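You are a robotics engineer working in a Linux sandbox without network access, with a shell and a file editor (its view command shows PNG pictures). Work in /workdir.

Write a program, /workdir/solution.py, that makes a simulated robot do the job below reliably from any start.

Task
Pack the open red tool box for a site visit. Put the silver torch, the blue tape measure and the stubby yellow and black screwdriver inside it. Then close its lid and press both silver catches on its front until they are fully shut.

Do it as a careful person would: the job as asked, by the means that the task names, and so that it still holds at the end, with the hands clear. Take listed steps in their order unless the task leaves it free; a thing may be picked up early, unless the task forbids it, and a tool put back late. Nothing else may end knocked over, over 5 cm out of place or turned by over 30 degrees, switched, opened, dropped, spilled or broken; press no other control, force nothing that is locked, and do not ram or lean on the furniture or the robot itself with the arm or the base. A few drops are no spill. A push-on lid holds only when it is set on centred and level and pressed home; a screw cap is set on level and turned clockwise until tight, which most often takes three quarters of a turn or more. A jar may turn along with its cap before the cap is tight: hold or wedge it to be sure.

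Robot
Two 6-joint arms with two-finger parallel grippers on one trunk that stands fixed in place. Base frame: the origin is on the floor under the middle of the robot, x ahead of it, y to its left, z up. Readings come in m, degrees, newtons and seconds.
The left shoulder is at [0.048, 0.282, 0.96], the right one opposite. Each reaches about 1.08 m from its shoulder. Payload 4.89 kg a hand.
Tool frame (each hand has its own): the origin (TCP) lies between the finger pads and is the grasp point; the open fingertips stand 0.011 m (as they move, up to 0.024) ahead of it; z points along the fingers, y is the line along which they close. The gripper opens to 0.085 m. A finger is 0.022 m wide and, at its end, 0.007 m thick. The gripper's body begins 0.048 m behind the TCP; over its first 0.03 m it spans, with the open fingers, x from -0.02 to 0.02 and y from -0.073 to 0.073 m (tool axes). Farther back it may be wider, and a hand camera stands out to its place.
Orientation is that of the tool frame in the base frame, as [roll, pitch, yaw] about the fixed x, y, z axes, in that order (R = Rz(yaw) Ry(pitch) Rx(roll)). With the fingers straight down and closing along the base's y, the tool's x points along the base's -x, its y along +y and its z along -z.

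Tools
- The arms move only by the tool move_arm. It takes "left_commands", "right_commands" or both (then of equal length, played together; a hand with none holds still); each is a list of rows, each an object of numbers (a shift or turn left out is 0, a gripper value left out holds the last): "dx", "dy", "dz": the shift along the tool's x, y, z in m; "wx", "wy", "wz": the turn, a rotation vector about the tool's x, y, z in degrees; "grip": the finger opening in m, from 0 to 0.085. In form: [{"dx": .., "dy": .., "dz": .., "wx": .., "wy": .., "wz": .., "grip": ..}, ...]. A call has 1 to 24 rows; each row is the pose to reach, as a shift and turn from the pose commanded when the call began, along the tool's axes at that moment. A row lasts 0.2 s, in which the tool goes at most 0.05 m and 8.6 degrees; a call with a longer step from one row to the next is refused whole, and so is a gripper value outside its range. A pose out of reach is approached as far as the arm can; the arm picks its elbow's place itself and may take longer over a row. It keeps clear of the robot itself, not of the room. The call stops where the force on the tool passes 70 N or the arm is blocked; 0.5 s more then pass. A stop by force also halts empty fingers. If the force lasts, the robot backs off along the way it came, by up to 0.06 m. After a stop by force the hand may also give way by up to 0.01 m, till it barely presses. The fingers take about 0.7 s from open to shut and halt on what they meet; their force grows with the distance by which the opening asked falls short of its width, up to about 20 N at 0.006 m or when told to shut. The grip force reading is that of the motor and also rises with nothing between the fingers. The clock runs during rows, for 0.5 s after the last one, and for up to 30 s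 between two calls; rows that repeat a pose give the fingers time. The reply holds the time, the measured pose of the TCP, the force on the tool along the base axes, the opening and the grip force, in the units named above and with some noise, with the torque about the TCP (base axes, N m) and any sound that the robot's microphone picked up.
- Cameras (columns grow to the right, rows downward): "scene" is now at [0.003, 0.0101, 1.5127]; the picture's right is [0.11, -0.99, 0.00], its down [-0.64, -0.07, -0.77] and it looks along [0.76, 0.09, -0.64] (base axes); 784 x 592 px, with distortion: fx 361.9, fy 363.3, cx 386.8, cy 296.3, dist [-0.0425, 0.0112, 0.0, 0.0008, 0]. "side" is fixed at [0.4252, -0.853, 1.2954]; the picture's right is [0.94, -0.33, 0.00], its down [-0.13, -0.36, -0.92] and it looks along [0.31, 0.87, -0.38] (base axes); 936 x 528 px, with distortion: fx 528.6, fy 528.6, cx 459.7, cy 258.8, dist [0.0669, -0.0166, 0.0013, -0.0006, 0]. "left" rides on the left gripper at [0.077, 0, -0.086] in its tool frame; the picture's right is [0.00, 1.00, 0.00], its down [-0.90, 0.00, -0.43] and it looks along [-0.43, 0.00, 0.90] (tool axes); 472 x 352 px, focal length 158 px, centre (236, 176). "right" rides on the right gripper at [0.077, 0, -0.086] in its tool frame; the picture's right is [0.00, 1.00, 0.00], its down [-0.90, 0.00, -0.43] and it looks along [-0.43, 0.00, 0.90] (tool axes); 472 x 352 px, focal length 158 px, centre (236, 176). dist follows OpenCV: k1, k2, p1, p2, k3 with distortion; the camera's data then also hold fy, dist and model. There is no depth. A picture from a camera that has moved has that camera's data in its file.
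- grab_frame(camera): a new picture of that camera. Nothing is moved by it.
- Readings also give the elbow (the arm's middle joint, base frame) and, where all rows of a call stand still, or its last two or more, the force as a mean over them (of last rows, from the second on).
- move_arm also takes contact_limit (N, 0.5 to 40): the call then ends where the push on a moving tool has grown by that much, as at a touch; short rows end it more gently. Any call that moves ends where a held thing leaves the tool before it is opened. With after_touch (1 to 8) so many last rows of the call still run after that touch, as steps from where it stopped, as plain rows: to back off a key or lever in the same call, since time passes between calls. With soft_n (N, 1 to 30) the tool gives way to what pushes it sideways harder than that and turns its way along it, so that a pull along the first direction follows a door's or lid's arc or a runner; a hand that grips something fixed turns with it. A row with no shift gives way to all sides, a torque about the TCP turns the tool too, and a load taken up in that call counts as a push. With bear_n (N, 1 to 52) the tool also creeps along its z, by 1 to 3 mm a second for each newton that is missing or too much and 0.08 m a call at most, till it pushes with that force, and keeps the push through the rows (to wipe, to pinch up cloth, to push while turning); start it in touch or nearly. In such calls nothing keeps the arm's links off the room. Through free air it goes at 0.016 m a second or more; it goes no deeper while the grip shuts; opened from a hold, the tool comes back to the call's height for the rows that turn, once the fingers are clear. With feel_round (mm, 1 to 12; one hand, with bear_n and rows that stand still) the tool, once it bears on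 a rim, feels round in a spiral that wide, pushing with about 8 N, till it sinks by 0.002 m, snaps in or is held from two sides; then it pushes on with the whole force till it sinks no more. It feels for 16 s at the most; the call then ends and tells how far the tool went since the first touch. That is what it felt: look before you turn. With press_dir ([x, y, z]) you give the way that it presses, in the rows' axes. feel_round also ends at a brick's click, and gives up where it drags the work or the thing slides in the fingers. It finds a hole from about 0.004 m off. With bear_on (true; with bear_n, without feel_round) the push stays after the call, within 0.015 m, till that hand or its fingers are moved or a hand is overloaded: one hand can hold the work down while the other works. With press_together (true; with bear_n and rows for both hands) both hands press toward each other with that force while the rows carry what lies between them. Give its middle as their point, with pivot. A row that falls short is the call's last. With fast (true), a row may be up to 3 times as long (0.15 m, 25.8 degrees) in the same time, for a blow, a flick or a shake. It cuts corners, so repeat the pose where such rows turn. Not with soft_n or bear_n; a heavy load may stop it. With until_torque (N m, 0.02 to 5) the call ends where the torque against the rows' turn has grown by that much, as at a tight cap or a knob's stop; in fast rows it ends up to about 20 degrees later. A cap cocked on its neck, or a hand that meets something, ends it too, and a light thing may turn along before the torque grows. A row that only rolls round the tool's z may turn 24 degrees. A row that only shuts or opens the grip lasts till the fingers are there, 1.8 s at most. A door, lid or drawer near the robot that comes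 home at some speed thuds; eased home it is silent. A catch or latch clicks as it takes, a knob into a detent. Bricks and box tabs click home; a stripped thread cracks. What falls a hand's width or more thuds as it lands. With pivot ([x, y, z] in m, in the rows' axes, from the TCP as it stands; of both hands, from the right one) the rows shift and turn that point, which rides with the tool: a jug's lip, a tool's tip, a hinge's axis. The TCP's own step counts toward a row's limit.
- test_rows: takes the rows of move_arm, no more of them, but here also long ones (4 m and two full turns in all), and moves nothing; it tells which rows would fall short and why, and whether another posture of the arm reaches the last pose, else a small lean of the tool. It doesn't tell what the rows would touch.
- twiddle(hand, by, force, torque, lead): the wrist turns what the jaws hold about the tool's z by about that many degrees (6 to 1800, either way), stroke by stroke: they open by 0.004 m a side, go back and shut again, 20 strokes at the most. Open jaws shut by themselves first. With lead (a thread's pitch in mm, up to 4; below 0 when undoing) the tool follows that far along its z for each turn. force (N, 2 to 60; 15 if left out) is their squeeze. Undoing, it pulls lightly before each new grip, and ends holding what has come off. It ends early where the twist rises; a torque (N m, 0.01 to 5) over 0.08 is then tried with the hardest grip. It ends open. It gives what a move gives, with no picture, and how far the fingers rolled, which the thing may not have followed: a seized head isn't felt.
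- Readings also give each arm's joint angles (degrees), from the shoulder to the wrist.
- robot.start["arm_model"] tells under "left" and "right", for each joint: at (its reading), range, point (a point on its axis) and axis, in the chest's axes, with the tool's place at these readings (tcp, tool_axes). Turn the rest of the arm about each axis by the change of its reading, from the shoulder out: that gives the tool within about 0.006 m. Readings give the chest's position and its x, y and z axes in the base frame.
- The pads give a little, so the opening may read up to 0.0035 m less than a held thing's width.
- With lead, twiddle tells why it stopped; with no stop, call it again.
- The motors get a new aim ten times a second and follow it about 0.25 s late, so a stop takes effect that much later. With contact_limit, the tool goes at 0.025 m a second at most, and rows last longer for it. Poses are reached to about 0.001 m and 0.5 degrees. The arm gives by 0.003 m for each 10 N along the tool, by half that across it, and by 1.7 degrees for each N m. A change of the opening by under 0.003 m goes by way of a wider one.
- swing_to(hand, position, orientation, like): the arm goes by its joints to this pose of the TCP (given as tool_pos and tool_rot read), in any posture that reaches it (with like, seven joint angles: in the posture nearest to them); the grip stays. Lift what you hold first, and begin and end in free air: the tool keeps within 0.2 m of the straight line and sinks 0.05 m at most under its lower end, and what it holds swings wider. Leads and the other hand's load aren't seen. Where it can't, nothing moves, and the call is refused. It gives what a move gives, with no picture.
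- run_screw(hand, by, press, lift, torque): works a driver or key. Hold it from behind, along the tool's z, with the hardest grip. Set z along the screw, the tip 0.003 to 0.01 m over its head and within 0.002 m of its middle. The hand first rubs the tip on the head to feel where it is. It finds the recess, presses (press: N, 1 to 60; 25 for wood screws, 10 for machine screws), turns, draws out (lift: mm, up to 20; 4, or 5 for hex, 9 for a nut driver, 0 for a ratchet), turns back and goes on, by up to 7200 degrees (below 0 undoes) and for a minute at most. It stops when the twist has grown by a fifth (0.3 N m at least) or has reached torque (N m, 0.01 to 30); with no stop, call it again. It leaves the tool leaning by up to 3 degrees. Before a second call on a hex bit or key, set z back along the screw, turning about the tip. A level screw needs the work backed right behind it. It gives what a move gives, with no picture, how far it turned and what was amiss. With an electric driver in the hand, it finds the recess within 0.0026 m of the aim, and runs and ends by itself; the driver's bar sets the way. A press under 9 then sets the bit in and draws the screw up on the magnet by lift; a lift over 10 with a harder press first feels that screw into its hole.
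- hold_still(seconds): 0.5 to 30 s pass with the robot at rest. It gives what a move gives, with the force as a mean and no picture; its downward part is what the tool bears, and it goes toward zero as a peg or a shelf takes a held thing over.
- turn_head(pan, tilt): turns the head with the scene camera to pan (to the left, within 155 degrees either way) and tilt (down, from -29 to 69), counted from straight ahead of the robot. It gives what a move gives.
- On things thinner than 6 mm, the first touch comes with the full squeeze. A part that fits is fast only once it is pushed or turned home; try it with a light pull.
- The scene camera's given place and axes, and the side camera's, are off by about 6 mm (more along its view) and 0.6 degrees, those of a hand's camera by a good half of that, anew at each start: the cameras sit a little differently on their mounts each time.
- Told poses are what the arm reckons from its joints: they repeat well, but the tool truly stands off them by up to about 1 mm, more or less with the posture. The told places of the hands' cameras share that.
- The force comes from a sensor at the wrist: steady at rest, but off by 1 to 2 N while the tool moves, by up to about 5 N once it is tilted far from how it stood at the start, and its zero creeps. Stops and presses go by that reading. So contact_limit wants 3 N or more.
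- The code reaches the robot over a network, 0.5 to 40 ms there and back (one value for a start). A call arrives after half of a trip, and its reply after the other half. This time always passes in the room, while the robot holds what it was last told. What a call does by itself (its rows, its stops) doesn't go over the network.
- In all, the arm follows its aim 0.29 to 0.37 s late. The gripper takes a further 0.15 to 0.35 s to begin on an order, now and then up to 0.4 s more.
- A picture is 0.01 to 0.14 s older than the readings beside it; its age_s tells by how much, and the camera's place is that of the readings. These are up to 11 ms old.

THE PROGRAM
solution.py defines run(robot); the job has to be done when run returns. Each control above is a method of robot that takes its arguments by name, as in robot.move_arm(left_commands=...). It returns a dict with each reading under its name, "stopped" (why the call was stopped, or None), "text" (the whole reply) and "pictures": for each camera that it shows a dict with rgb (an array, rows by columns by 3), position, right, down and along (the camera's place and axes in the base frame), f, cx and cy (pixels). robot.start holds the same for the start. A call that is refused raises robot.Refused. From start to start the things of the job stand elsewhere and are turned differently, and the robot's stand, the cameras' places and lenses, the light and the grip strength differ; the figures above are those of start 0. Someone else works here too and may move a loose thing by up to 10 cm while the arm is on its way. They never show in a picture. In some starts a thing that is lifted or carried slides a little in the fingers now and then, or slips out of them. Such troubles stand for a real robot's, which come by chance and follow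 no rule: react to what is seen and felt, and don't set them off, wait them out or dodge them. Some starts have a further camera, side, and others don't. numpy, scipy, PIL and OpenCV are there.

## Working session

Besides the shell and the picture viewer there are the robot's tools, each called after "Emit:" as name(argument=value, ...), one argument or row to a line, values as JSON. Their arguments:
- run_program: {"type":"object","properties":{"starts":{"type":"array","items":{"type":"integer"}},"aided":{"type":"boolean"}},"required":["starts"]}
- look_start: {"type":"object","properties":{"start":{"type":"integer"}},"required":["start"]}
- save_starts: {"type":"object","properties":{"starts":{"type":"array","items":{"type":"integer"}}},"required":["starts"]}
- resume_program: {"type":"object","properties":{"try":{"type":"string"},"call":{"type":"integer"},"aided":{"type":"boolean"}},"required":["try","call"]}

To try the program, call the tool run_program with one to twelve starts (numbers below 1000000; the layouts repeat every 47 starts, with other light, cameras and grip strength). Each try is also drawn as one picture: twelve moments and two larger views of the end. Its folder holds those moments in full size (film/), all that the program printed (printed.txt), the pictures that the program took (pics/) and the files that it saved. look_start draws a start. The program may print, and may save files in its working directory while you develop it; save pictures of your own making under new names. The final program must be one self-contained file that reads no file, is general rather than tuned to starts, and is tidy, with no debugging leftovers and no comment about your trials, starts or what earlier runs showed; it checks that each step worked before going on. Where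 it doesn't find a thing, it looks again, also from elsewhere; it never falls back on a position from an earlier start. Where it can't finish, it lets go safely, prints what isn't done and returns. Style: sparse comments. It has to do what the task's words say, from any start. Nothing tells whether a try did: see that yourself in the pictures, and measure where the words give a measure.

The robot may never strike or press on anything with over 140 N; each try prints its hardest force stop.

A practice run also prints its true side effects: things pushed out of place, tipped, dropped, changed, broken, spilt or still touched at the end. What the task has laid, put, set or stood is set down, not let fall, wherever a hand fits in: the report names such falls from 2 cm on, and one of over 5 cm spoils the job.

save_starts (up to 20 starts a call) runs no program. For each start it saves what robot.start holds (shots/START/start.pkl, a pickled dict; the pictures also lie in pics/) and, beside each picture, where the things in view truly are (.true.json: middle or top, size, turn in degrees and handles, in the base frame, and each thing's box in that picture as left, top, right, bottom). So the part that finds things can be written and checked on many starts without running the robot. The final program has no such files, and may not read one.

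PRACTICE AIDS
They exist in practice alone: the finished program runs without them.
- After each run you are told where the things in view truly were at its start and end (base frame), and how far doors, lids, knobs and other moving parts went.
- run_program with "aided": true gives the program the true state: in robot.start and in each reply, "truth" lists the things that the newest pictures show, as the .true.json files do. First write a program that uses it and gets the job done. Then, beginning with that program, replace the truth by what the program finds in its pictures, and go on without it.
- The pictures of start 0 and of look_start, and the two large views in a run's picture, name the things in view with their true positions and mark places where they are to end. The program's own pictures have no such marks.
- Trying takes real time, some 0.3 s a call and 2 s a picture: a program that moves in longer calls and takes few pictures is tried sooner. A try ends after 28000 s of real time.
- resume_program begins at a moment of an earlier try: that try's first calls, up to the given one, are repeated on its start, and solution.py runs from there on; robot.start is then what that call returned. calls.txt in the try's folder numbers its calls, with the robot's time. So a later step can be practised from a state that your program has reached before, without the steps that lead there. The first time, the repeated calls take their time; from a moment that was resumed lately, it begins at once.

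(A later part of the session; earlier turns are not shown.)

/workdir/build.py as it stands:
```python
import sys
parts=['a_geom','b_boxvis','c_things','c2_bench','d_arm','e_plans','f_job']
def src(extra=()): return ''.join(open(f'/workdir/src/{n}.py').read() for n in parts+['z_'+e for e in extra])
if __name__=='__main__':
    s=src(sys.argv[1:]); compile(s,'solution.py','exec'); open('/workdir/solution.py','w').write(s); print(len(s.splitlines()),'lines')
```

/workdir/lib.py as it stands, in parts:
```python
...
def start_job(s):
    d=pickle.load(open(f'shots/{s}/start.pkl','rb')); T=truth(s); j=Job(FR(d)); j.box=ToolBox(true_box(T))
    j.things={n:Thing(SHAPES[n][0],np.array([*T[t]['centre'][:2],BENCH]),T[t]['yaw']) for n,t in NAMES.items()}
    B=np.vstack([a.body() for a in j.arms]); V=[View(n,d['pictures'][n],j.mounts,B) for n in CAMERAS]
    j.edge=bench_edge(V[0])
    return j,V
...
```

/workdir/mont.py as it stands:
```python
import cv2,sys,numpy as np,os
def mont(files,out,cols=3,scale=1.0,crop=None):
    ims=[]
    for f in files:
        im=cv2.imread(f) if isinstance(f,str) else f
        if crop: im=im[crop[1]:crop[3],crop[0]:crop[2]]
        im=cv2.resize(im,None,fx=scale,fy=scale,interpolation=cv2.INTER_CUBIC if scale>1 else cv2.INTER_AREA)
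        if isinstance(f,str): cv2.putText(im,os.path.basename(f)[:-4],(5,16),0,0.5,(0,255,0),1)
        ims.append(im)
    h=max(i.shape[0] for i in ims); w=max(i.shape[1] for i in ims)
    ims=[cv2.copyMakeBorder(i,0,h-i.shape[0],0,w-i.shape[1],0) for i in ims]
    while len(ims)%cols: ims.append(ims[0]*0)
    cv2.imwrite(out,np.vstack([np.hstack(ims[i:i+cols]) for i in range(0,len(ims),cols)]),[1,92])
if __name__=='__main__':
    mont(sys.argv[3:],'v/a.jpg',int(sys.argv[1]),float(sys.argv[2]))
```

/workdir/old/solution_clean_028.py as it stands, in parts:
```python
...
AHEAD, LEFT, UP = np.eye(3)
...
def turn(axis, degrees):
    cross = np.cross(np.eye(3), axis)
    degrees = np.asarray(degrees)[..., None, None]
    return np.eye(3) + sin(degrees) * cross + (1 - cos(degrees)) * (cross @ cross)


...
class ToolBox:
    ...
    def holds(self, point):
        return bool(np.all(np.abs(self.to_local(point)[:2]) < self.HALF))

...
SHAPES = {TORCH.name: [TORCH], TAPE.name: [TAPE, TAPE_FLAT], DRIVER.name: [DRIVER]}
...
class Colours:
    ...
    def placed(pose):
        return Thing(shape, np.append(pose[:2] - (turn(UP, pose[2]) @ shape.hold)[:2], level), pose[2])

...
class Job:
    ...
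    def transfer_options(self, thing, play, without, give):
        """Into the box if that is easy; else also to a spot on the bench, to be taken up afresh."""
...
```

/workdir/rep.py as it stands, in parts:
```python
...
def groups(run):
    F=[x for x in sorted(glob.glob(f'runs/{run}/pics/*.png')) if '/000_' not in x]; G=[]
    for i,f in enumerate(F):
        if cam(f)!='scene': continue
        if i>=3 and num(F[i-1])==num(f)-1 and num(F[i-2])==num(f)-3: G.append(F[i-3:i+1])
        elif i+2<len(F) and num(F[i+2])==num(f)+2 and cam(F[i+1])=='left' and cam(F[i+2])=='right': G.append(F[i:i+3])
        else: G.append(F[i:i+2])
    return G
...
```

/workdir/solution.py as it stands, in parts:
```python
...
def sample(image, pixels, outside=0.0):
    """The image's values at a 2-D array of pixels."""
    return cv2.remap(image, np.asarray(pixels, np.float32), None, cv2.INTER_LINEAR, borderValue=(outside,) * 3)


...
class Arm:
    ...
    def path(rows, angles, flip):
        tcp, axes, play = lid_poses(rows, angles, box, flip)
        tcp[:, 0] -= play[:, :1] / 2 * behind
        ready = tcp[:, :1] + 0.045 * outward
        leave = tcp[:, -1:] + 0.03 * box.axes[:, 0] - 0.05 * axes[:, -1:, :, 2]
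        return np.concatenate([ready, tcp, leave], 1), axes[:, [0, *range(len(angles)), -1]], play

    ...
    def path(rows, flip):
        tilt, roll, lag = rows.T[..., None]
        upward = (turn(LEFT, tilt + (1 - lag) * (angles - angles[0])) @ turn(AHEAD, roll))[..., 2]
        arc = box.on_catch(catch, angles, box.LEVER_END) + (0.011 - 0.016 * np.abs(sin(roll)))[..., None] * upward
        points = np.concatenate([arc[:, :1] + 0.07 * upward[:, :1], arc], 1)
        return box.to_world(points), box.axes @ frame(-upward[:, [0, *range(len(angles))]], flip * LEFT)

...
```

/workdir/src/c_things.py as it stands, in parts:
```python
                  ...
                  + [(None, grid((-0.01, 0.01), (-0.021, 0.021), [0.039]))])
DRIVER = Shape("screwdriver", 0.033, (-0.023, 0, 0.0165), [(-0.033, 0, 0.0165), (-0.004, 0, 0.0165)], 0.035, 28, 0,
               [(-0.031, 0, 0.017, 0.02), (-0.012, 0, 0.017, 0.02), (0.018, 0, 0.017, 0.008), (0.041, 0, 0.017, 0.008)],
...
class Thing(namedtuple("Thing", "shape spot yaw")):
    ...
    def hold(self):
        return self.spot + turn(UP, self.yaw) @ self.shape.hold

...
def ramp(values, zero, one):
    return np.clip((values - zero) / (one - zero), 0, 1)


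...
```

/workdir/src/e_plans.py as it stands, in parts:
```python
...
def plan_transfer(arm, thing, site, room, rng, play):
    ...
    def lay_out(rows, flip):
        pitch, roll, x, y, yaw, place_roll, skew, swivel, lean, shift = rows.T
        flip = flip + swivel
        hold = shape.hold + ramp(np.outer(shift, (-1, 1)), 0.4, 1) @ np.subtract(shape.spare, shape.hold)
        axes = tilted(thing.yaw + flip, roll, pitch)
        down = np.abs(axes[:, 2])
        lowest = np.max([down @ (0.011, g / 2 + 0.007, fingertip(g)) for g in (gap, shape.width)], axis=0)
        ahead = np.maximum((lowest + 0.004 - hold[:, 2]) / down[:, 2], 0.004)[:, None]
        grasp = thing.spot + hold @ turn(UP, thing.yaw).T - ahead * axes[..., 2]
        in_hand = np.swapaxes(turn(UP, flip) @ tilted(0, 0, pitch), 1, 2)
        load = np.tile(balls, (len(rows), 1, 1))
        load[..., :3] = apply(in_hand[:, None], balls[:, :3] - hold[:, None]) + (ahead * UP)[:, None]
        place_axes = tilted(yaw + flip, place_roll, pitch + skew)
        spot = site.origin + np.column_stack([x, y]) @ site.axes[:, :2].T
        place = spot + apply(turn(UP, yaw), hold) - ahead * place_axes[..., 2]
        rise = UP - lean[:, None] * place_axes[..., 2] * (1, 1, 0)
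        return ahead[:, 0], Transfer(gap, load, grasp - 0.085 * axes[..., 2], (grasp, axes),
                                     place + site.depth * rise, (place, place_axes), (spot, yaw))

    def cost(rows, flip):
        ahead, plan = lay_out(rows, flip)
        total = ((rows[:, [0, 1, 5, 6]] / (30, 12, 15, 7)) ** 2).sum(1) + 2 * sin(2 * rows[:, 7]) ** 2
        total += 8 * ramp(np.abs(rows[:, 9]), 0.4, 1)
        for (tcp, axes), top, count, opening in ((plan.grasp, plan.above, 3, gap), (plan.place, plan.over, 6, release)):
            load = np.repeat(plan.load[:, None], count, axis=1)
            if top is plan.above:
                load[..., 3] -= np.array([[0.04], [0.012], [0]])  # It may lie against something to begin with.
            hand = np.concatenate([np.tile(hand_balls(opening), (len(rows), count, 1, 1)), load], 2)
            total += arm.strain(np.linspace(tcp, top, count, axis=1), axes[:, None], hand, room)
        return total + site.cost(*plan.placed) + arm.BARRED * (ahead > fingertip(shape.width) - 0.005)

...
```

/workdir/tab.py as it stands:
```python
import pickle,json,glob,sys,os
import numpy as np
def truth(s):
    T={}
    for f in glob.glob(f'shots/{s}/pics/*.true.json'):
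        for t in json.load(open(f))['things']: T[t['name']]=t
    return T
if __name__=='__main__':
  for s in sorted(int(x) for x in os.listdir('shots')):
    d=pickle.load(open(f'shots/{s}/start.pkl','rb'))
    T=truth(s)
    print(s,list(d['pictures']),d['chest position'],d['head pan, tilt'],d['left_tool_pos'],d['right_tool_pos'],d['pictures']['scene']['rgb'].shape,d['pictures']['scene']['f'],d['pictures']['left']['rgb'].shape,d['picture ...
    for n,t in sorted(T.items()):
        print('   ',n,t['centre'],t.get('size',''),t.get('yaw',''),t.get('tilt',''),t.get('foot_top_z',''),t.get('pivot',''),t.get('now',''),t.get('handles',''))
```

View /workdir/v/a.jpg

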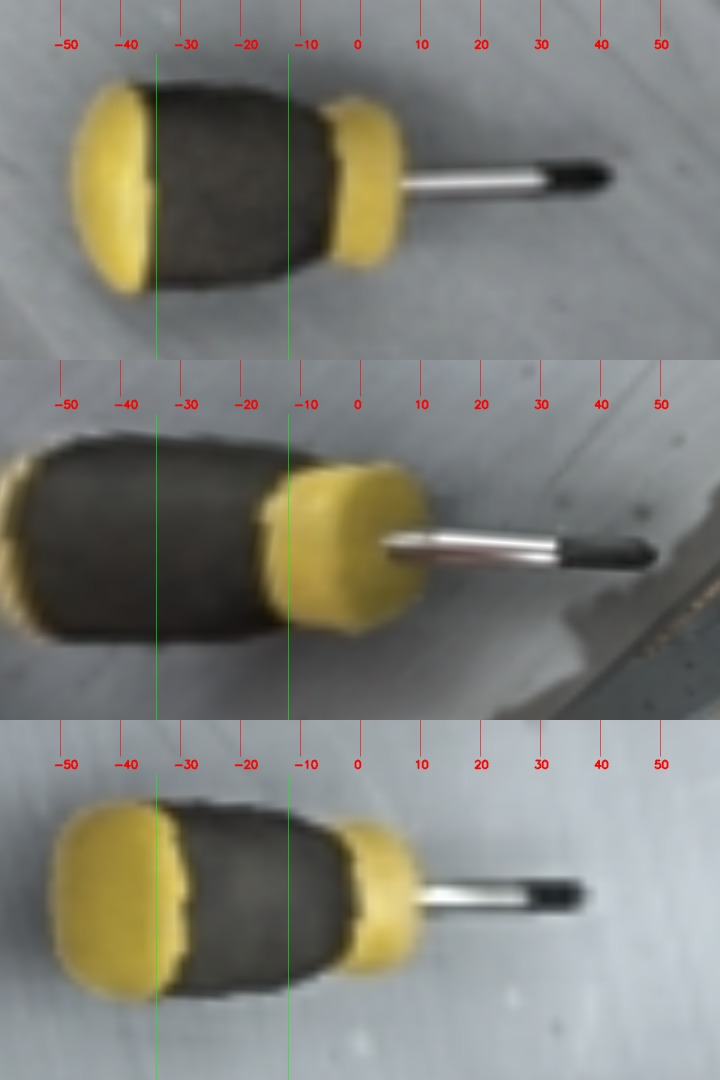

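```bash
cd /workdir && cat ed.py trad.py par.sh && python3 - <<'E'
import re
def sub(f,a,b):
    s=open(f).read(); assert s.count(a)==1,(a,s.count(a)); open(f,'w').write(s.replace(a,b))
sub('src/c_things.py','0.033, (-0.023, 0, 0.0165), [(-0.033, 0, 0.0165), (-0.004, 0, 0.0165)]','0.033, (-0.032, 0, 0.0165), [(-0.04, 0, 0.0165), (-0.004, 0, 0.0165)]')
sub('src/e_plans.py','(lowest + 0.004 - hold[:, 2])','(lowest + 0.0025 - hold[:, 2])')
sub('src/e_plans.py','total += 8 * ramp(np.abs(rows[:, 9]), 0.4, 1)\n','total += 8 * ramp(np.abs(rows[:, 9]), 0.4, 1) + 8 * ramp(ahead, 0.009, 0.018) ** 2\n')
E
python3 build.py; export OMP_NUM_THREADS=1; ls shots | tr '\n' ' '; ./par.sh trad.py 11 29 12 27 8 31 14 25
```

```text
def sub(p,*pairs):
    p='/workdir/src/'+p+'.py'; s=open(p).read()
    for a,b in pairs:
        assert s.count(a)==1,(p,a,s.count(a))
        s=s.replace(a,b)
    open(p,'w').write(s)
def between(p,a,b,new):
    p='/workdir/src/'+p+'.py'; s=open(p).read(); assert s.count(a)==1,(a,s.count(a)); i=s.index(a); j=s.index(b,i) if b else len(s)
    open(p,'w').write(s[:i]+new+s[j:])
from lib import *
for s in map(int,sys.argv[1:]):
  for seed in range(2):
    j,V=start_job(s); j.rng=np.random.default_rng(seed); j.wide_views=lambda:V; o=f'{s:2d} yaw {j.box.pose[2]:4.0f}'
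    for n in SHAPES:
        for hop in range(2):
            th=j.things[n]
            c,arm,plan=min(j.transfer_options(th,0.028,[n],0),key=lambda x:x[0])
            cl=min(arm.clearances(arm.solve(np.linspace(a[0],b[0],10),np.tile(a[1],(10,1,1)))[0],hand_balls(0.04),j.room(arm,[n]),0)[:,:20].min() for a,b in ((plan.grasp,plan.above),(plan.place,plan.over)))
            o+=f' {n[:2]}{arm.side[0].upper()}{c:.0f}({cl*1e3:.0f})'; j.things[n]=plan.placed
            if j.box.holds(plan.placed.spot): break
    print(o,flush=True)
#!/bin/bash
# par.sh script args... : splits the args over two processes
export OMP_NUM_THREADS=1; s=$1; shift; n=$(( ($#+1)/2 ))
python3 $s "${@:1:$n}" > /tmp/a.txt 2>&1 & python3 $s "${@:$((n+1))}" > /tmp/b.txt 2>&1; wait; cat /tmp/a.txt /tmp/b.txt
1501 lines
0 1 10 11 12 13 14 15 16 17 18 19 2 20 21 22 23 24 25 26 27 28 29 3 30 31 32 33 4 5 6 7 8 9 11 yaw  -99 toR0(92) taR1(49) scL11(65) scR2(103)
11 yaw  -99 toR0(93) taR2(51) scL13(52) scR5(107)
29 yaw  -79 toR0(82) taR1(108) scL16(38) scR7(30)
29 yaw  -79 toR0(83) taR1(125) scL23(52) scR112(41)
12 yaw   81 toL118(35) taR9(32) taL1(64) scL1(93)
12 yaw   81 toR18(31) toL0(93) taR9(36) taL1(59) scL2(104)
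27 yaw   93 toR18(34) toL0(87) taR9(38) taL0(107) scL2(69)
27 yaw   93 toL28(19) taR10(44) taL1(61) scL0(75)
 8 yaw  118 toL1(36) taR3(31) scL1(83)
 8 yaw  118 toL1(37) taR3(31) scL5(60)
31 yaw   89 toR8(56) toL0(97) taR7(58) taL0(87) scL4(78)
31 yaw   89 toR8(39) toL0(90) taR7(46) taL1(72) scL2(98)
14 yaw  -99 toR0(92) taR3(38) scL7(87) scR1(98)
14 yaw  -99 toR0(91) taR4(36) scL8(83) scR2(88)
25 yaw    4 toR2(37) taR1(36) scL2(40)
25 yaw    4 toR3(37) taR8(31) scL2(39)
```

Emit:
save_starts(
  starts=[37,38,39,44,45,46],
)

```text
shots/37: start.pkl, pics/000_scene.true.json, pics/000_right.true.json, pics/000_left.true.json, pics/000_side.true.json
shots/38: start.pkl, pics/000_scene.true.json, pics/000_right.true.json, pics/000_left.true.json, pics/000_side.true.json
shots/39: start.pkl, pics/000_scene.true.json, pics/000_right.true.json, pics/000_left.true.json, pics/000_side.true.json
shots/44: start.pkl, pics/000_scene.true.json, pics/000_right.true.json, pics/000_left.true.json, pics/000_side.true.json
shots/45: start.pkl, pics/000_scene.true.json, pics/000_right.true.json, pics/000_left.true.json, pics/000_side.true.json
shots/46: start.pkl, pics/000_scene.true.json, pics/000_right.true.json, pics/000_left.true.json, pics/000_side.true.json
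```

```bash
cd /workdir && cat > trad2.py <<'E'
from lib import *
if os.environ.get('OLD'): exec(open('old/solution_clean_028.py').read())
for s in map(int,sys.argv[1:]):
  o=f'{s:2d}'
  for seed in range(3):
    j,V=start_job(s); j.rng=np.random.default_rng(seed); j.wide_views=lambda:V
    for n in SHAPES:
        if n!='screwdriver':
            c,arm,plan=min(j.transfer_options(j.things[n],0.028,[n],0),key=lambda x:x[0]); j.things[n]=plan.placed; continue
        for hop in range(2):
            th=j.things[n]
            c,arm,plan=min(j.transfer_options(th,0.028,[n],0),key=lambda x:x[0])
            h=(th.spot+turn(UP,th.yaw)@(-0.037,0,0.0165)-plan.grasp[0])@plan.grasp[1]*1e3
            o+=f' {arm.side[0].upper()}{c:.0f}(x{h[0]:.0f} z{h[2]:.0f})'; j.things[n]=plan.placed
            if j.box.holds(plan.placed.spot): break
    o+=' |'
  print(o,flush=True)
E
OLD=1 ./par.sh trad2.py 11 29 14 37 44 46; ./par.sh trad2.py 11 29 14 37 44 46
```

```text
11 L11(x-5 z12) R2(x5 z10) | L13(x-5 z11) R5(x5 z10) | L10(x5 z9) R2(x5 z12) |
29 L16(x-5 z10) R7(x5 z11) | L23(x5 z14) R112(x-5 z11) | L18(x-5 z9) R10(x5 z11) |
14 L7(x5 z9) R1(x5 z9) | L8(x5 z9) R2(x5 z10) | L7(x5 z9) R3(x5 z9) |
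37 L13(x-4 z15) R2(x-5 z12) | L15(x-4 z16) R5(x-5 z10) | L14(x-4 z16) R3(x-5 z12) |
44 L7(x-5 z10) R1(x5 z9) | L7(x-5 z9) R2(x-5 z12) | L8(x-5 z9) R4(x-5 z13) |
46 L9(x-4 z16) R3(x-5 z11) | L23(x10 z24) | L22(x-4 z16) R9(x-5 z13) |
11 L11(x-5 z12) R2(x5 z10) | L13(x-5 z11) R5(x5 z10) | L10(x5 z9) R2(x5 z12) |
29 L16(x-5 z10) R7(x5 z11) | L23(x5 z14) R112(x-5 z11) | L18(x-5 z9) R10(x5 z11) |
14 L7(x5 z9) R1(x5 z9) | L8(x5 z9) R2(x5 z10) | L7(x5 z9) R3(x5 z9) |
37 L13(x-4 z15) R2(x-5 z12) | L15(x-4 z16) R5(x-5 z10) | L14(x-4 z16) R3(x-5 z12) |
44 L7(x-5 z10) R1(x5 z9) | L7(x-5 z9) R2(x-5 z12) | L8(x-5 z9) R4(x-5 z13) |
46 L9(x-4 z16) R3(x-5 z11) | L23(x10 z24) | L22(x-4 z16) R9(x-5 z13) |
```

```bash
cd /workdir && sed -i "s|^if os.environ.get('OLD').*|import lib\nif os.environ.get('OLD'): exec(open('old/solution_clean_028.py').read(),lib.__dict__)\nfrom lib import *|" trad2.py && OLD=1 ./par.sh trad2.py 11 29 14 37 44 46
```

```text
11 L10(x13 z23) | L10(x13 z19) R0(x-14 z10) | L7(x-14 z11) R1(x14 z10) |
29 L121(x13 z19) R14(x-13 z23) | L18(x-14 z10) R23(x14 z10) | L124(x-13 z18) R15(x-14 z11) |
14 L6(x-14 z11) R1(x14 z10) | L6(x14 z10) R1(x-13 z19) | L6(x14 z12) R1(x-14 z11) |
37 L7(x-13 z23) R0(x-14 z11) | L8(x-13 z23) R0(x-14 z11) | L8(x-13 z24) R1(x-13 z18) |
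44 L6(x-14 z11) R1(x14 z11) | L6(x14 z10) R2(x12 z22) | L7(x-14 z10) R1(x13 z12) |
46 L8(x-12 z25) | L10(x-17 z26) | L8(x-12 z23) R2(x-13 z9) |
```

Emit:
run_program(
  starts=[37,44,46,3019,3037,2095],
)

```text
start 37: the program ran to its end; ended at 331 s after 155 calls; force stops 0; side effects: none; picture: runs/040_start37/film.png
truly, at the start (base frame, m): torch middle [0.73, -0.298, 0.732], turned 67.0 degrees; tool box middle [0.716, 0.058, 0.777], turned -6.0 degrees; tape measure middle [0.611, -0.381, 0.743], turned 149.0 degrees; stubby screwdriver middle [0.591, 0.258, 0.726], turned 136.0 degrees; tool box lid middle [0.731, 0.208, 0.942], turned to 105.0 degrees (shut 0.0, open 105.0); left tool box catch middle [0.584, -0.066, 0.812], turned to 70.0 degrees (shut 0.0, open 70.0); right tool box catch middle [0.823, -0.089, 0.812], turned to 70.0 degrees (shut 0.0, open 70.0)
truly, at the end (base frame, m): torch middle [0.714, 0.056, 0.736], turned 151.0 degrees; tool box middle [0.716, 0.058, 0.777], turned -6.0 degrees; tape measure middle [0.845, 0.085, 0.747], turned -151.0 degrees; stubby screwdriver middle [0.593, 0.065, 0.73], turned -48.0 degrees; tool box lid middle [0.717, 0.064, 0.859], turned to -0.0 degrees (shut 0.0, open 105.0); left tool box catch middle [0.586, -0.041, 0.843], turned to 0.0 degrees (shut 0.0, open 70.0); right tool box catch middle [0.825, -0.064, 0.843], turned to 0.0 degrees (shut 0.0, open 70.0); emergency stop button middle [0.721, 0.668, 0.837], slid to 0.0 (shut 0.0, open 0.008)
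truly, parts that move: tool box lid turns from 0 (shut) to 105 (open) degrees: 105 at the start, -0 to 105 on the way, -0 at the end; left tool box catch turns from 0 (shut) to 70 (open) degrees: 70 at the start, 0 to 70 on the way, 0 at the end; right tool box catch turns from 0 (shut) to 70 (open) degrees: 70 at the start, -0 to 70 on the way, 0 at the end; emergency stop button slides from 0 (shut) to 8 (open) mm: 0 at the start, 0 to 0 on the way, 0 at the end; vice handle turns from 0 (shut) to -360 (open) degrees: -0.7 at the start, -0.7 to -0.7 on the way, -0.7 at the end; sliding vice jaw slides from -78 (shut) to 32 (open) mm: 0 at the start, 0 to 0 on the way, 0 at the end; spindle collet turns from 0 (shut) to 360 (open) degrees: 0 at the start, 0 to 0 on the way, 0 at the end; speed dial turns from 0 (shut) to 260 (open) degrees: 0 at the start, 0 to 0 on the way, 0 at the end
Done.

start 44: the program ran to its end; ended at 497 s after 229 calls; force stops 0; side effects: none; picture: runs/040_start44/film.png
truly, at the start (base frame, m): torch middle [0.824, -0.351, 0.732], turned -81.0 degrees; tool box middle [0.753, 0.012, 0.777], turned 0.0 degrees; tape measure middle [0.631, -0.406, 0.743], turned 105.0 degrees; stubby screwdriver middle [0.819, 0.6, 0.726], turned -21.0 degrees; tool box lid middle [0.753, 0.163, 0.942], turned to 105.0 degrees (shut 0.0, open 105.0); left tool box catch middle [0.633, -0.124, 0.812], turned to 70.0 degrees (shut 0.0, open 70.0); right tool box catch middle [0.873, -0.124, 0.812], turned to 70.0 degrees (shut 0.0, open 70.0)
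truly, at the end (base frame, m): torch middle [0.756, 0.017, 0.736], turned -167.0 degrees; tool box middle [0.753, 0.013, 0.777], turned 0.0 degrees; tape measure middle [0.611, 0.061, 0.73], turned 155.0 degrees; stubby screwdriver middle [0.877, 0.001, 0.728], turned -141.0 degrees; tool box lid middle [0.753, 0.019, 0.859], turned to -0.0 degrees (shut 0.0, open 105.0); left tool box catch middle [0.634, -0.099, 0.843], turned to 0.0 degrees (shut 0.0, open 70.0); right tool box catch middle [0.874, -0.098, 0.843], turned to 0.0 degrees (shut 0.0, open 70.0)
truly, parts that move: tool box lid turns from 0 (shut) to 105 (open) degrees: 105 at the start, -0 to 105 on the way, -0 at the end; left tool box catch turns from 0 (shut) to 70 (open) degrees: 70 at the start, -0 to 70 on the way, 0 at the end; right tool box catch turns from 0 (shut) to 70 (open) degrees: 70 at the start, 0 to 70 on the way, 0 at the end; vice handle turns from 0 (shut) to -360 (open) degrees: -0.7 at the start, -0.7 to -0.7 on the way, -0.7 at the end; sliding vice jaw slides from -78 (shut) to 32 (open) mm: 0 at the start, 0 to 0 on the way, 0 at the end; emergency stop button slides from 0 (shut) to 8 (open) mm: 0 at the start, 0 to 0 on the way, 0 at the end; speed dial turns from 0 (shut) to 260 (open) degrees: 0 at the start, 0 to 0 on the way, 0 at the end; run switch turns from 0 (shut) to 70 (open) degrees: 0 at the start, 0 to 0 on the way, 0 at the end
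the tape measure slipped out of the fingers
the tape measure slipped out of the fingers
the screwdriver slipped out of the fingers
the fingers met something above the tape measure
Done.

start 46: the program ran to its end; ended at 398 s after 184 calls; force stops 0; side effects: none; picture: runs/040_start46/film.png
truly, at the start (base frame, m): torch middle [0.713, -0.192, 0.732], turned 161.0 degrees; tool box middle [0.77, 0.161, 0.777], turned -11.0 degrees; tape measure middle [0.694, -0.355, 0.743], turned 19.0 degrees; stubby screwdriver middle [0.696, 0.371, 0.726], turned 89.0 degrees; tool box lid middle [0.799, 0.309, 0.942], turned to 105.0 degrees (shut 0.0, open 105.0); left tool box catch middle [0.626, 0.051, 0.812], turned to 70.0 degrees (shut 0.0, open 70.0); right tool box catch middle [0.861, 0.004, 0.812], turned to 70.0 degrees (shut 0.0, open 70.0)
truly, at the end (base frame, m): torch middle [0.771, 0.171, 0.736], turned -163.0 degrees; tool box middle [0.77, 0.161, 0.777], turned -11.0 degrees; tape measure middle [0.898, 0.153, 0.747], turned -162.0 degrees; stubby screwdriver middle [0.652, 0.235, 0.73], turned 131.0 degrees; tool box lid middle [0.771, 0.167, 0.859], turned to -0.0 degrees (shut 0.0, open 105.0); left tool box catch middle [0.631, 0.075, 0.843], turned to 0.0 degrees (shut 0.0, open 70.0); right tool box catch middle [0.866, 0.029, 0.843], turned to 0.0 degrees (shut 0.0, open 70.0)
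truly, parts that move: tool box lid turns from 0 (shut) to 105 (open) degrees: 105 at the start, -0 to 105 on the way, -0 at the end; left tool box catch turns from 0 (shut) to 70 (open) degrees: 70 at the start, -0 to 70 on the way, 0 at the end; right tool box catch turns from 0 (shut) to 70 (open) degrees: 70 at the start, 0 to 70 on the way, 0 at the end; vice handle turns from 0 (shut) to -360 (open) degrees: -0.7 at the start, -0.7 to -0.7 on the way, -0.7 at the end; sliding vice jaw slides from -78 (shut) to 32 (open) mm: 0 at the start, 0 to 0 on the way, 0 at the end; spindle collet turns from 0 (shut) to 360 (open) degrees: 0 at the start, 0 to 0 on the way, 0 at the end; emergency stop button slides from 0 (shut) to 8 (open) mm: 0 at the start, 0 to 0 on the way, 0 at the end; speed dial turns from 0 (shut) to 260 (open) degrees: 0 at the start, 0 to 0 on the way, 0 at the end
the grip missed the screwdriver
Done.

start 3019: the program ran to its end; ended at 347 s after 157 calls; force stops 0; side effects: none; picture: runs/040_start3019/film.png
truly, at the start (base frame, m): torch middle [0.831, -0.259, 0.732], turned -5.0 degrees; tool box middle [0.807, -0.003, 0.777], turned -9.0 degrees; tape measure middle [0.88, -0.45, 0.743], turned -92.0 degrees; stubby screwdriver middle [0.851, 0.398, 0.726], turned -132.0 degrees; tool box lid middle [0.83, 0.146, 0.942], turned to 105.0 degrees (shut 0.0, open 105.0); left tool box catch middle [0.667, -0.119, 0.812], turned to 70.0 degrees (shut 0.0, open 70.0); right tool box catch middle [0.904, -0.156, 0.812], turned to 70.0 degrees (shut 0.0, open 70.0)
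truly, at the end (base frame, m): torch middle [0.808, 0.005, 0.736], turned 131.0 degrees; tool box middle [0.807, -0.003, 0.777], turned -9.0 degrees; tape measure middle [0.939, 0.003, 0.747], turned -159.0 degrees; stubby screwdriver middle [0.693, 0.03, 0.73], turned 169.0 degrees; tool box lid middle [0.808, 0.003, 0.859], turned to -0.0 degrees (shut 0.0, open 105.0); left tool box catch middle [0.671, -0.094, 0.843], turned to 0.0 degrees (shut 0.0, open 70.0); right tool box catch middle [0.908, -0.131, 0.843], turned to 0.0 degrees (shut 0.0, open 70.0)
truly, parts that move: tool box lid turns from 0 (shut) to 105 (open) degrees: 105 at the start, -0 to 105 on the way, -0 at the end; left tool box catch turns from 0 (shut) to 70 (open) degrees: 70 at the start, -0 to 70 on the way, 0 at the end; right tool box catch turns from 0 (shut) to 70 (open) degrees: 70 at the start, 0 to 70 on the way, 0 at the end; vice handle turns from 0 (shut) to -360 (open) degrees: -0.7 at the start, -0.7 to -0.7 on the way, -0.7 at the end; sliding vice jaw slides from -78 (shut) to 32 (open) mm: 0 at the start, 0 to 0 on the way, 0 at the end; spindle collet turns from 0 (shut) to 360 (open) degrees: 0 at the start, 0 to 0 on the way, 0 at the end; emergency stop button slides from 0 (shut) to 8 (open) mm: 0 at the start, 0 to 0 on the way, 0 at the end; speed dial turns from 0 (shut) to 260 (open) degrees: 0 at the start, 0 to 0 on the way, 0 at the end
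Done.

start 3037: the program ran to its end; ended at 343 s after 156 calls; force stops 0; side effects: none; picture: runs/040_start3037/film.png
truly, at the start (base frame, m): torch middle [0.753, -0.224, 0.732], turned -155.0 degrees; tool box middle [0.821, 0.106, 0.777], turned 11.0 degrees; tape measure middle [0.871, -0.435, 0.743], turned 3.0 degrees; stubby screwdriver middle [0.727, 0.443, 0.726], turned 141.0 degrees; tool box lid middle [0.791, 0.254, 0.942], turned to 105.0 degrees (shut 0.0, open 105.0); left tool box catch middle [0.731, -0.051, 0.812], turned to 70.0 degrees (shut 0.0, open 70.0); right tool box catch middle [0.966, -0.003, 0.812], turned to 70.0 degrees (shut 0.0, open 70.0)
truly, at the end (base frame, m): torch middle [0.819, 0.12, 0.736], turned -139.0 degrees; tool box middle [0.821, 0.106, 0.777], turned 12.0 degrees; tape measure middle [0.696, 0.108, 0.747], turned 160.0 degrees; stubby screwdriver middle [0.933, 0.098, 0.73], turned -24.0 degrees; tool box lid middle [0.82, 0.112, 0.859], turned to -0.0 degrees (shut 0.0, open 105.0); left tool box catch middle [0.726, -0.027, 0.843], turned to 0.0 degrees (shut 0.0, open 70.0); right tool box catch middle [0.961, 0.022, 0.843], turned to 0.0 degrees (shut 0.0, open 70.0)
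truly, parts that move: tool box lid turns from 0 (shut) to 105 (open) degrees: 105 at the start, -0 to 105 on the way, -0 at the end; left tool box catch turns from 0 (shut) to 70 (open) degrees: 70 at the start, -0 to 70 on the way, 0 at the end; right tool box catch turns from 0 (shut) to 70 (open) degrees: 70 at the start, -0 to 70 on the way, 0 at the end; vice handle turns from 0 (shut) to -360 (open) degrees: -0.7 at the start, -0.7 to -0.7 on the way, -0.7 at the end; sliding vice jaw slides from -78 (shut) to 32 (open) mm: 0 at the start, 0 to 0 on the way, 0 at the end; spindle collet turns from 0 (shut) to 360 (open) degrees: 0 at the start, 0 to 0 on the way, 0 at the end; emergency stop button slides from 0 (shut) to 8 (open) mm: 0 at the start, 0 to 0 on the way, 0 at the end; speed dial turns from 0 (shut) to 260 (open) degrees: 0 at the start, 0 to 0 on the way, 0 at the end
Done.

start 2095: the program ran to its end; ended at 498 s after 221 calls; force stops 0; side effects: none; picture: runs/040_start2095/film.png
truly, at the start (base frame, m): torch middle [0.743, -0.283, 0.732], turned 178.0 degrees; tool box middle [0.803, 0.061, 0.777], turned -177.0 degrees; tape measure middle [0.846, -0.2, 0.743], turned -31.0 degrees; stubby screwdriver middle [0.861, 0.335, 0.726], turned 70.0 degrees; tool box lid middle [0.81, -0.09, 0.942], turned to 105.0 degrees (shut 0.0, open 105.0); left tool box catch middle [0.916, 0.203, 0.812], turned to 70.0 degrees (shut 0.0, open 70.0); right tool box catch middle [0.676, 0.191, 0.812], turned to 70.0 degrees (shut 0.0, open 70.0)
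truly, at the end (base frame, m): torch middle [0.802, 0.058, 0.733], turned -26.0 degrees; tool box middle [0.802, 0.056, 0.777], turned -176.0 degrees; tape measure middle [0.699, 0.031, 0.747], turned -59.0 degrees; stubby screwdriver middle [0.928, 0.048, 0.73], turned 159.0 degrees; tool box lid middle [0.802, 0.05, 0.859], turned to -0.0 degrees (shut 0.0, open 105.0); left tool box catch middle [0.914, 0.175, 0.843], turned to 0.0 degrees (shut 0.0, open 70.0); right tool box catch middle [0.674, 0.159, 0.843], turned to 0.0 degrees (shut 0.0, open 70.0)
truly, parts that move: tool box lid turns from 0 (shut) to 105 (open) degrees: 105 at the start, -0 to 105 on the way, -0 at the end; left tool box catch turns from 0 (shut) to 70 (open) degrees: 70 at the start, -0 to 70 on the way, 0 at the end; right tool box catch turns from 0 (shut) to 70 (open) degrees: 70 at the start, -0 to 70 on the way, 0 at the end; vice handle turns from 0 (shut) to -360 (open) degrees: -0.7 at the start, -0.7 to -0.7 on the way, -0.7 at the end; sliding vice jaw slides from -78 (shut) to 32 (open) mm: 0 at the start, 0 to 0 on the way, 0 at the end; emergency stop button slides from 0 (shut) to 8 (open) mm: 0 at the start, 0 to 0 on the way, 0 at the end; spindle collet turns from 0 (shut) to 360 (open) degrees: 0 at the start, 0 to 0 on the way, 0 at the end; speed dial turns from 0 (shut) to 260 (open) degrees: 0 at the start, 0 to 0 on the way, 0 at the end
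the torch has moved
the torch slipped out of the fingers
the tape measure slipped out of the fingers
Done.
```

```bash
cd /workdir && cp solution.py old/solution_clean_040.py && cp -r src old/src_040 && cat > theld.py <<'E'
from rep import *
ims=[]
for run in sys.argv[1:]:
    G=[g for g in groups(run) if len(g)==2]
    for g in G[:-3]:
        im=cv2.imread(g[1])[60:300,136:336].copy(); cv2.putText(im,run[9:]+' '+os.path.basename(g[1])[:5],(2,232),0,0.45,(0,255,0),1); ims.append(im)
mont(ims,'v/a.jpg',8,1.0)
E
python3 theld.py 040_start37 040_start44 040_start46 040_start3019 040_start3037 040_start2095 029_start3067 032_start39
```

```text
(no output)
```

View /workdir/v/a.jpg

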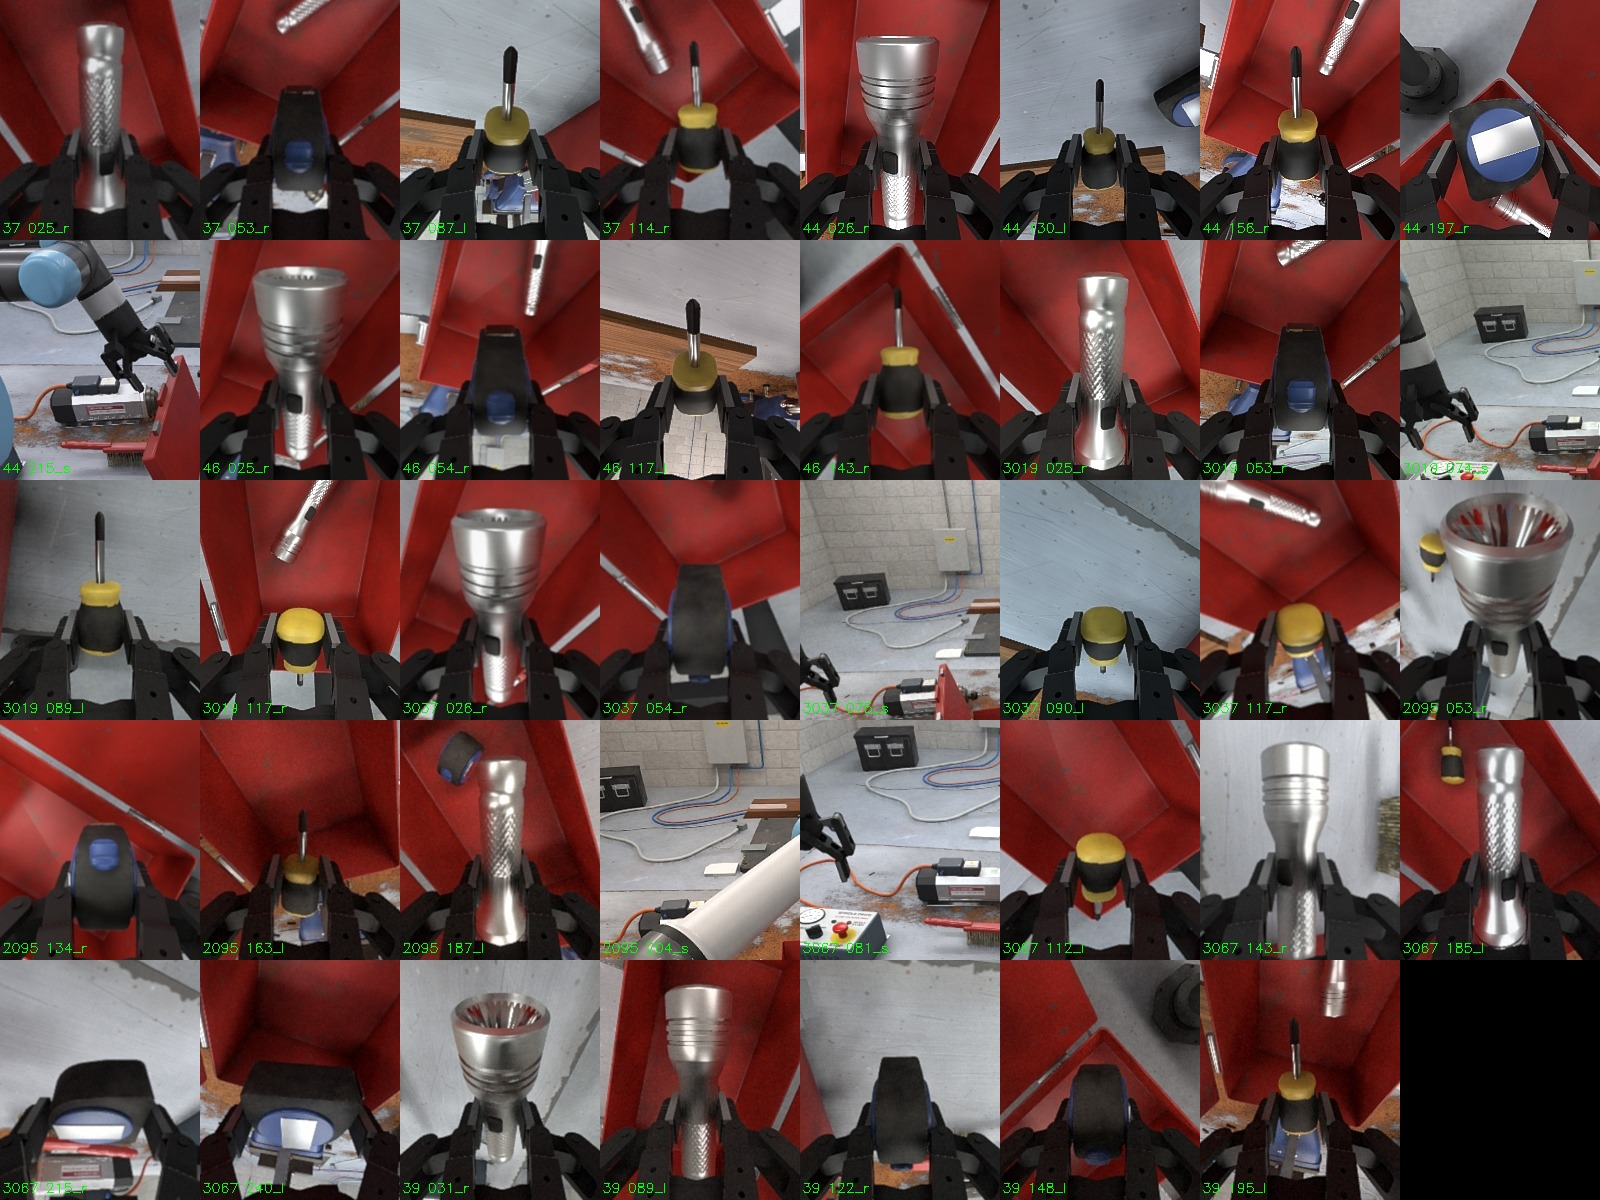

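```bash
cd /workdir && python3 build.py && cmp solution.py old/solution_clean_040.py && python3 - <<'E'
import ast,re,random,os,collections
s=open('solution.py').read(); t=ast.parse(s)
print('longest',max(map(len,s.splitlines())),'comments',sum('#' in l for l in s.splitlines()))
print('suspicious',re.findall(r'\b(open\(|pickle|truth|imread|imwrite|np\.load|TODO|debug|time\.sleep)',s))
words=collections.Counter(re.findall(r'[A-Za-z_]\w*',s))
print('unused',[n.name for n in ast.walk(t) if isinstance(n,(ast.FunctionDef,ast.ClassDef)) and words[n.name]<2],
      [n.id for n in ast.walk(t) if isinstance(n,ast.Name) and isinstance(n.ctx,ast.Store) and words[n.id]<2])
r=random.SystemRandom(); L=r.sample(range(47),24); S=[l+47*r.randrange(100,20000) for l in L]
print(S[:12],[x%47 for x in S[:12]]); print(S[12:],[x%47 for x in S[12:]])
E
```

```text
1501 lines
longest 120 comments 20
suspicious []
unused [] []
[266408, 655524, 770068, 611947, 346046, 763440, 506629, 843268, 214883, 828699, 512921, 170279] [12, 15, 20, 7, 32, 19, 16, 41, 46, 42, 10, 45]
[548593, 220454, 166920, 602521, 82268, 533649, 799372, 746186, 19028, 254024, 302915, 907648] [9, 24, 23, 28, 18, 11, 43, 14, 40, 36, 0, 31]
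```

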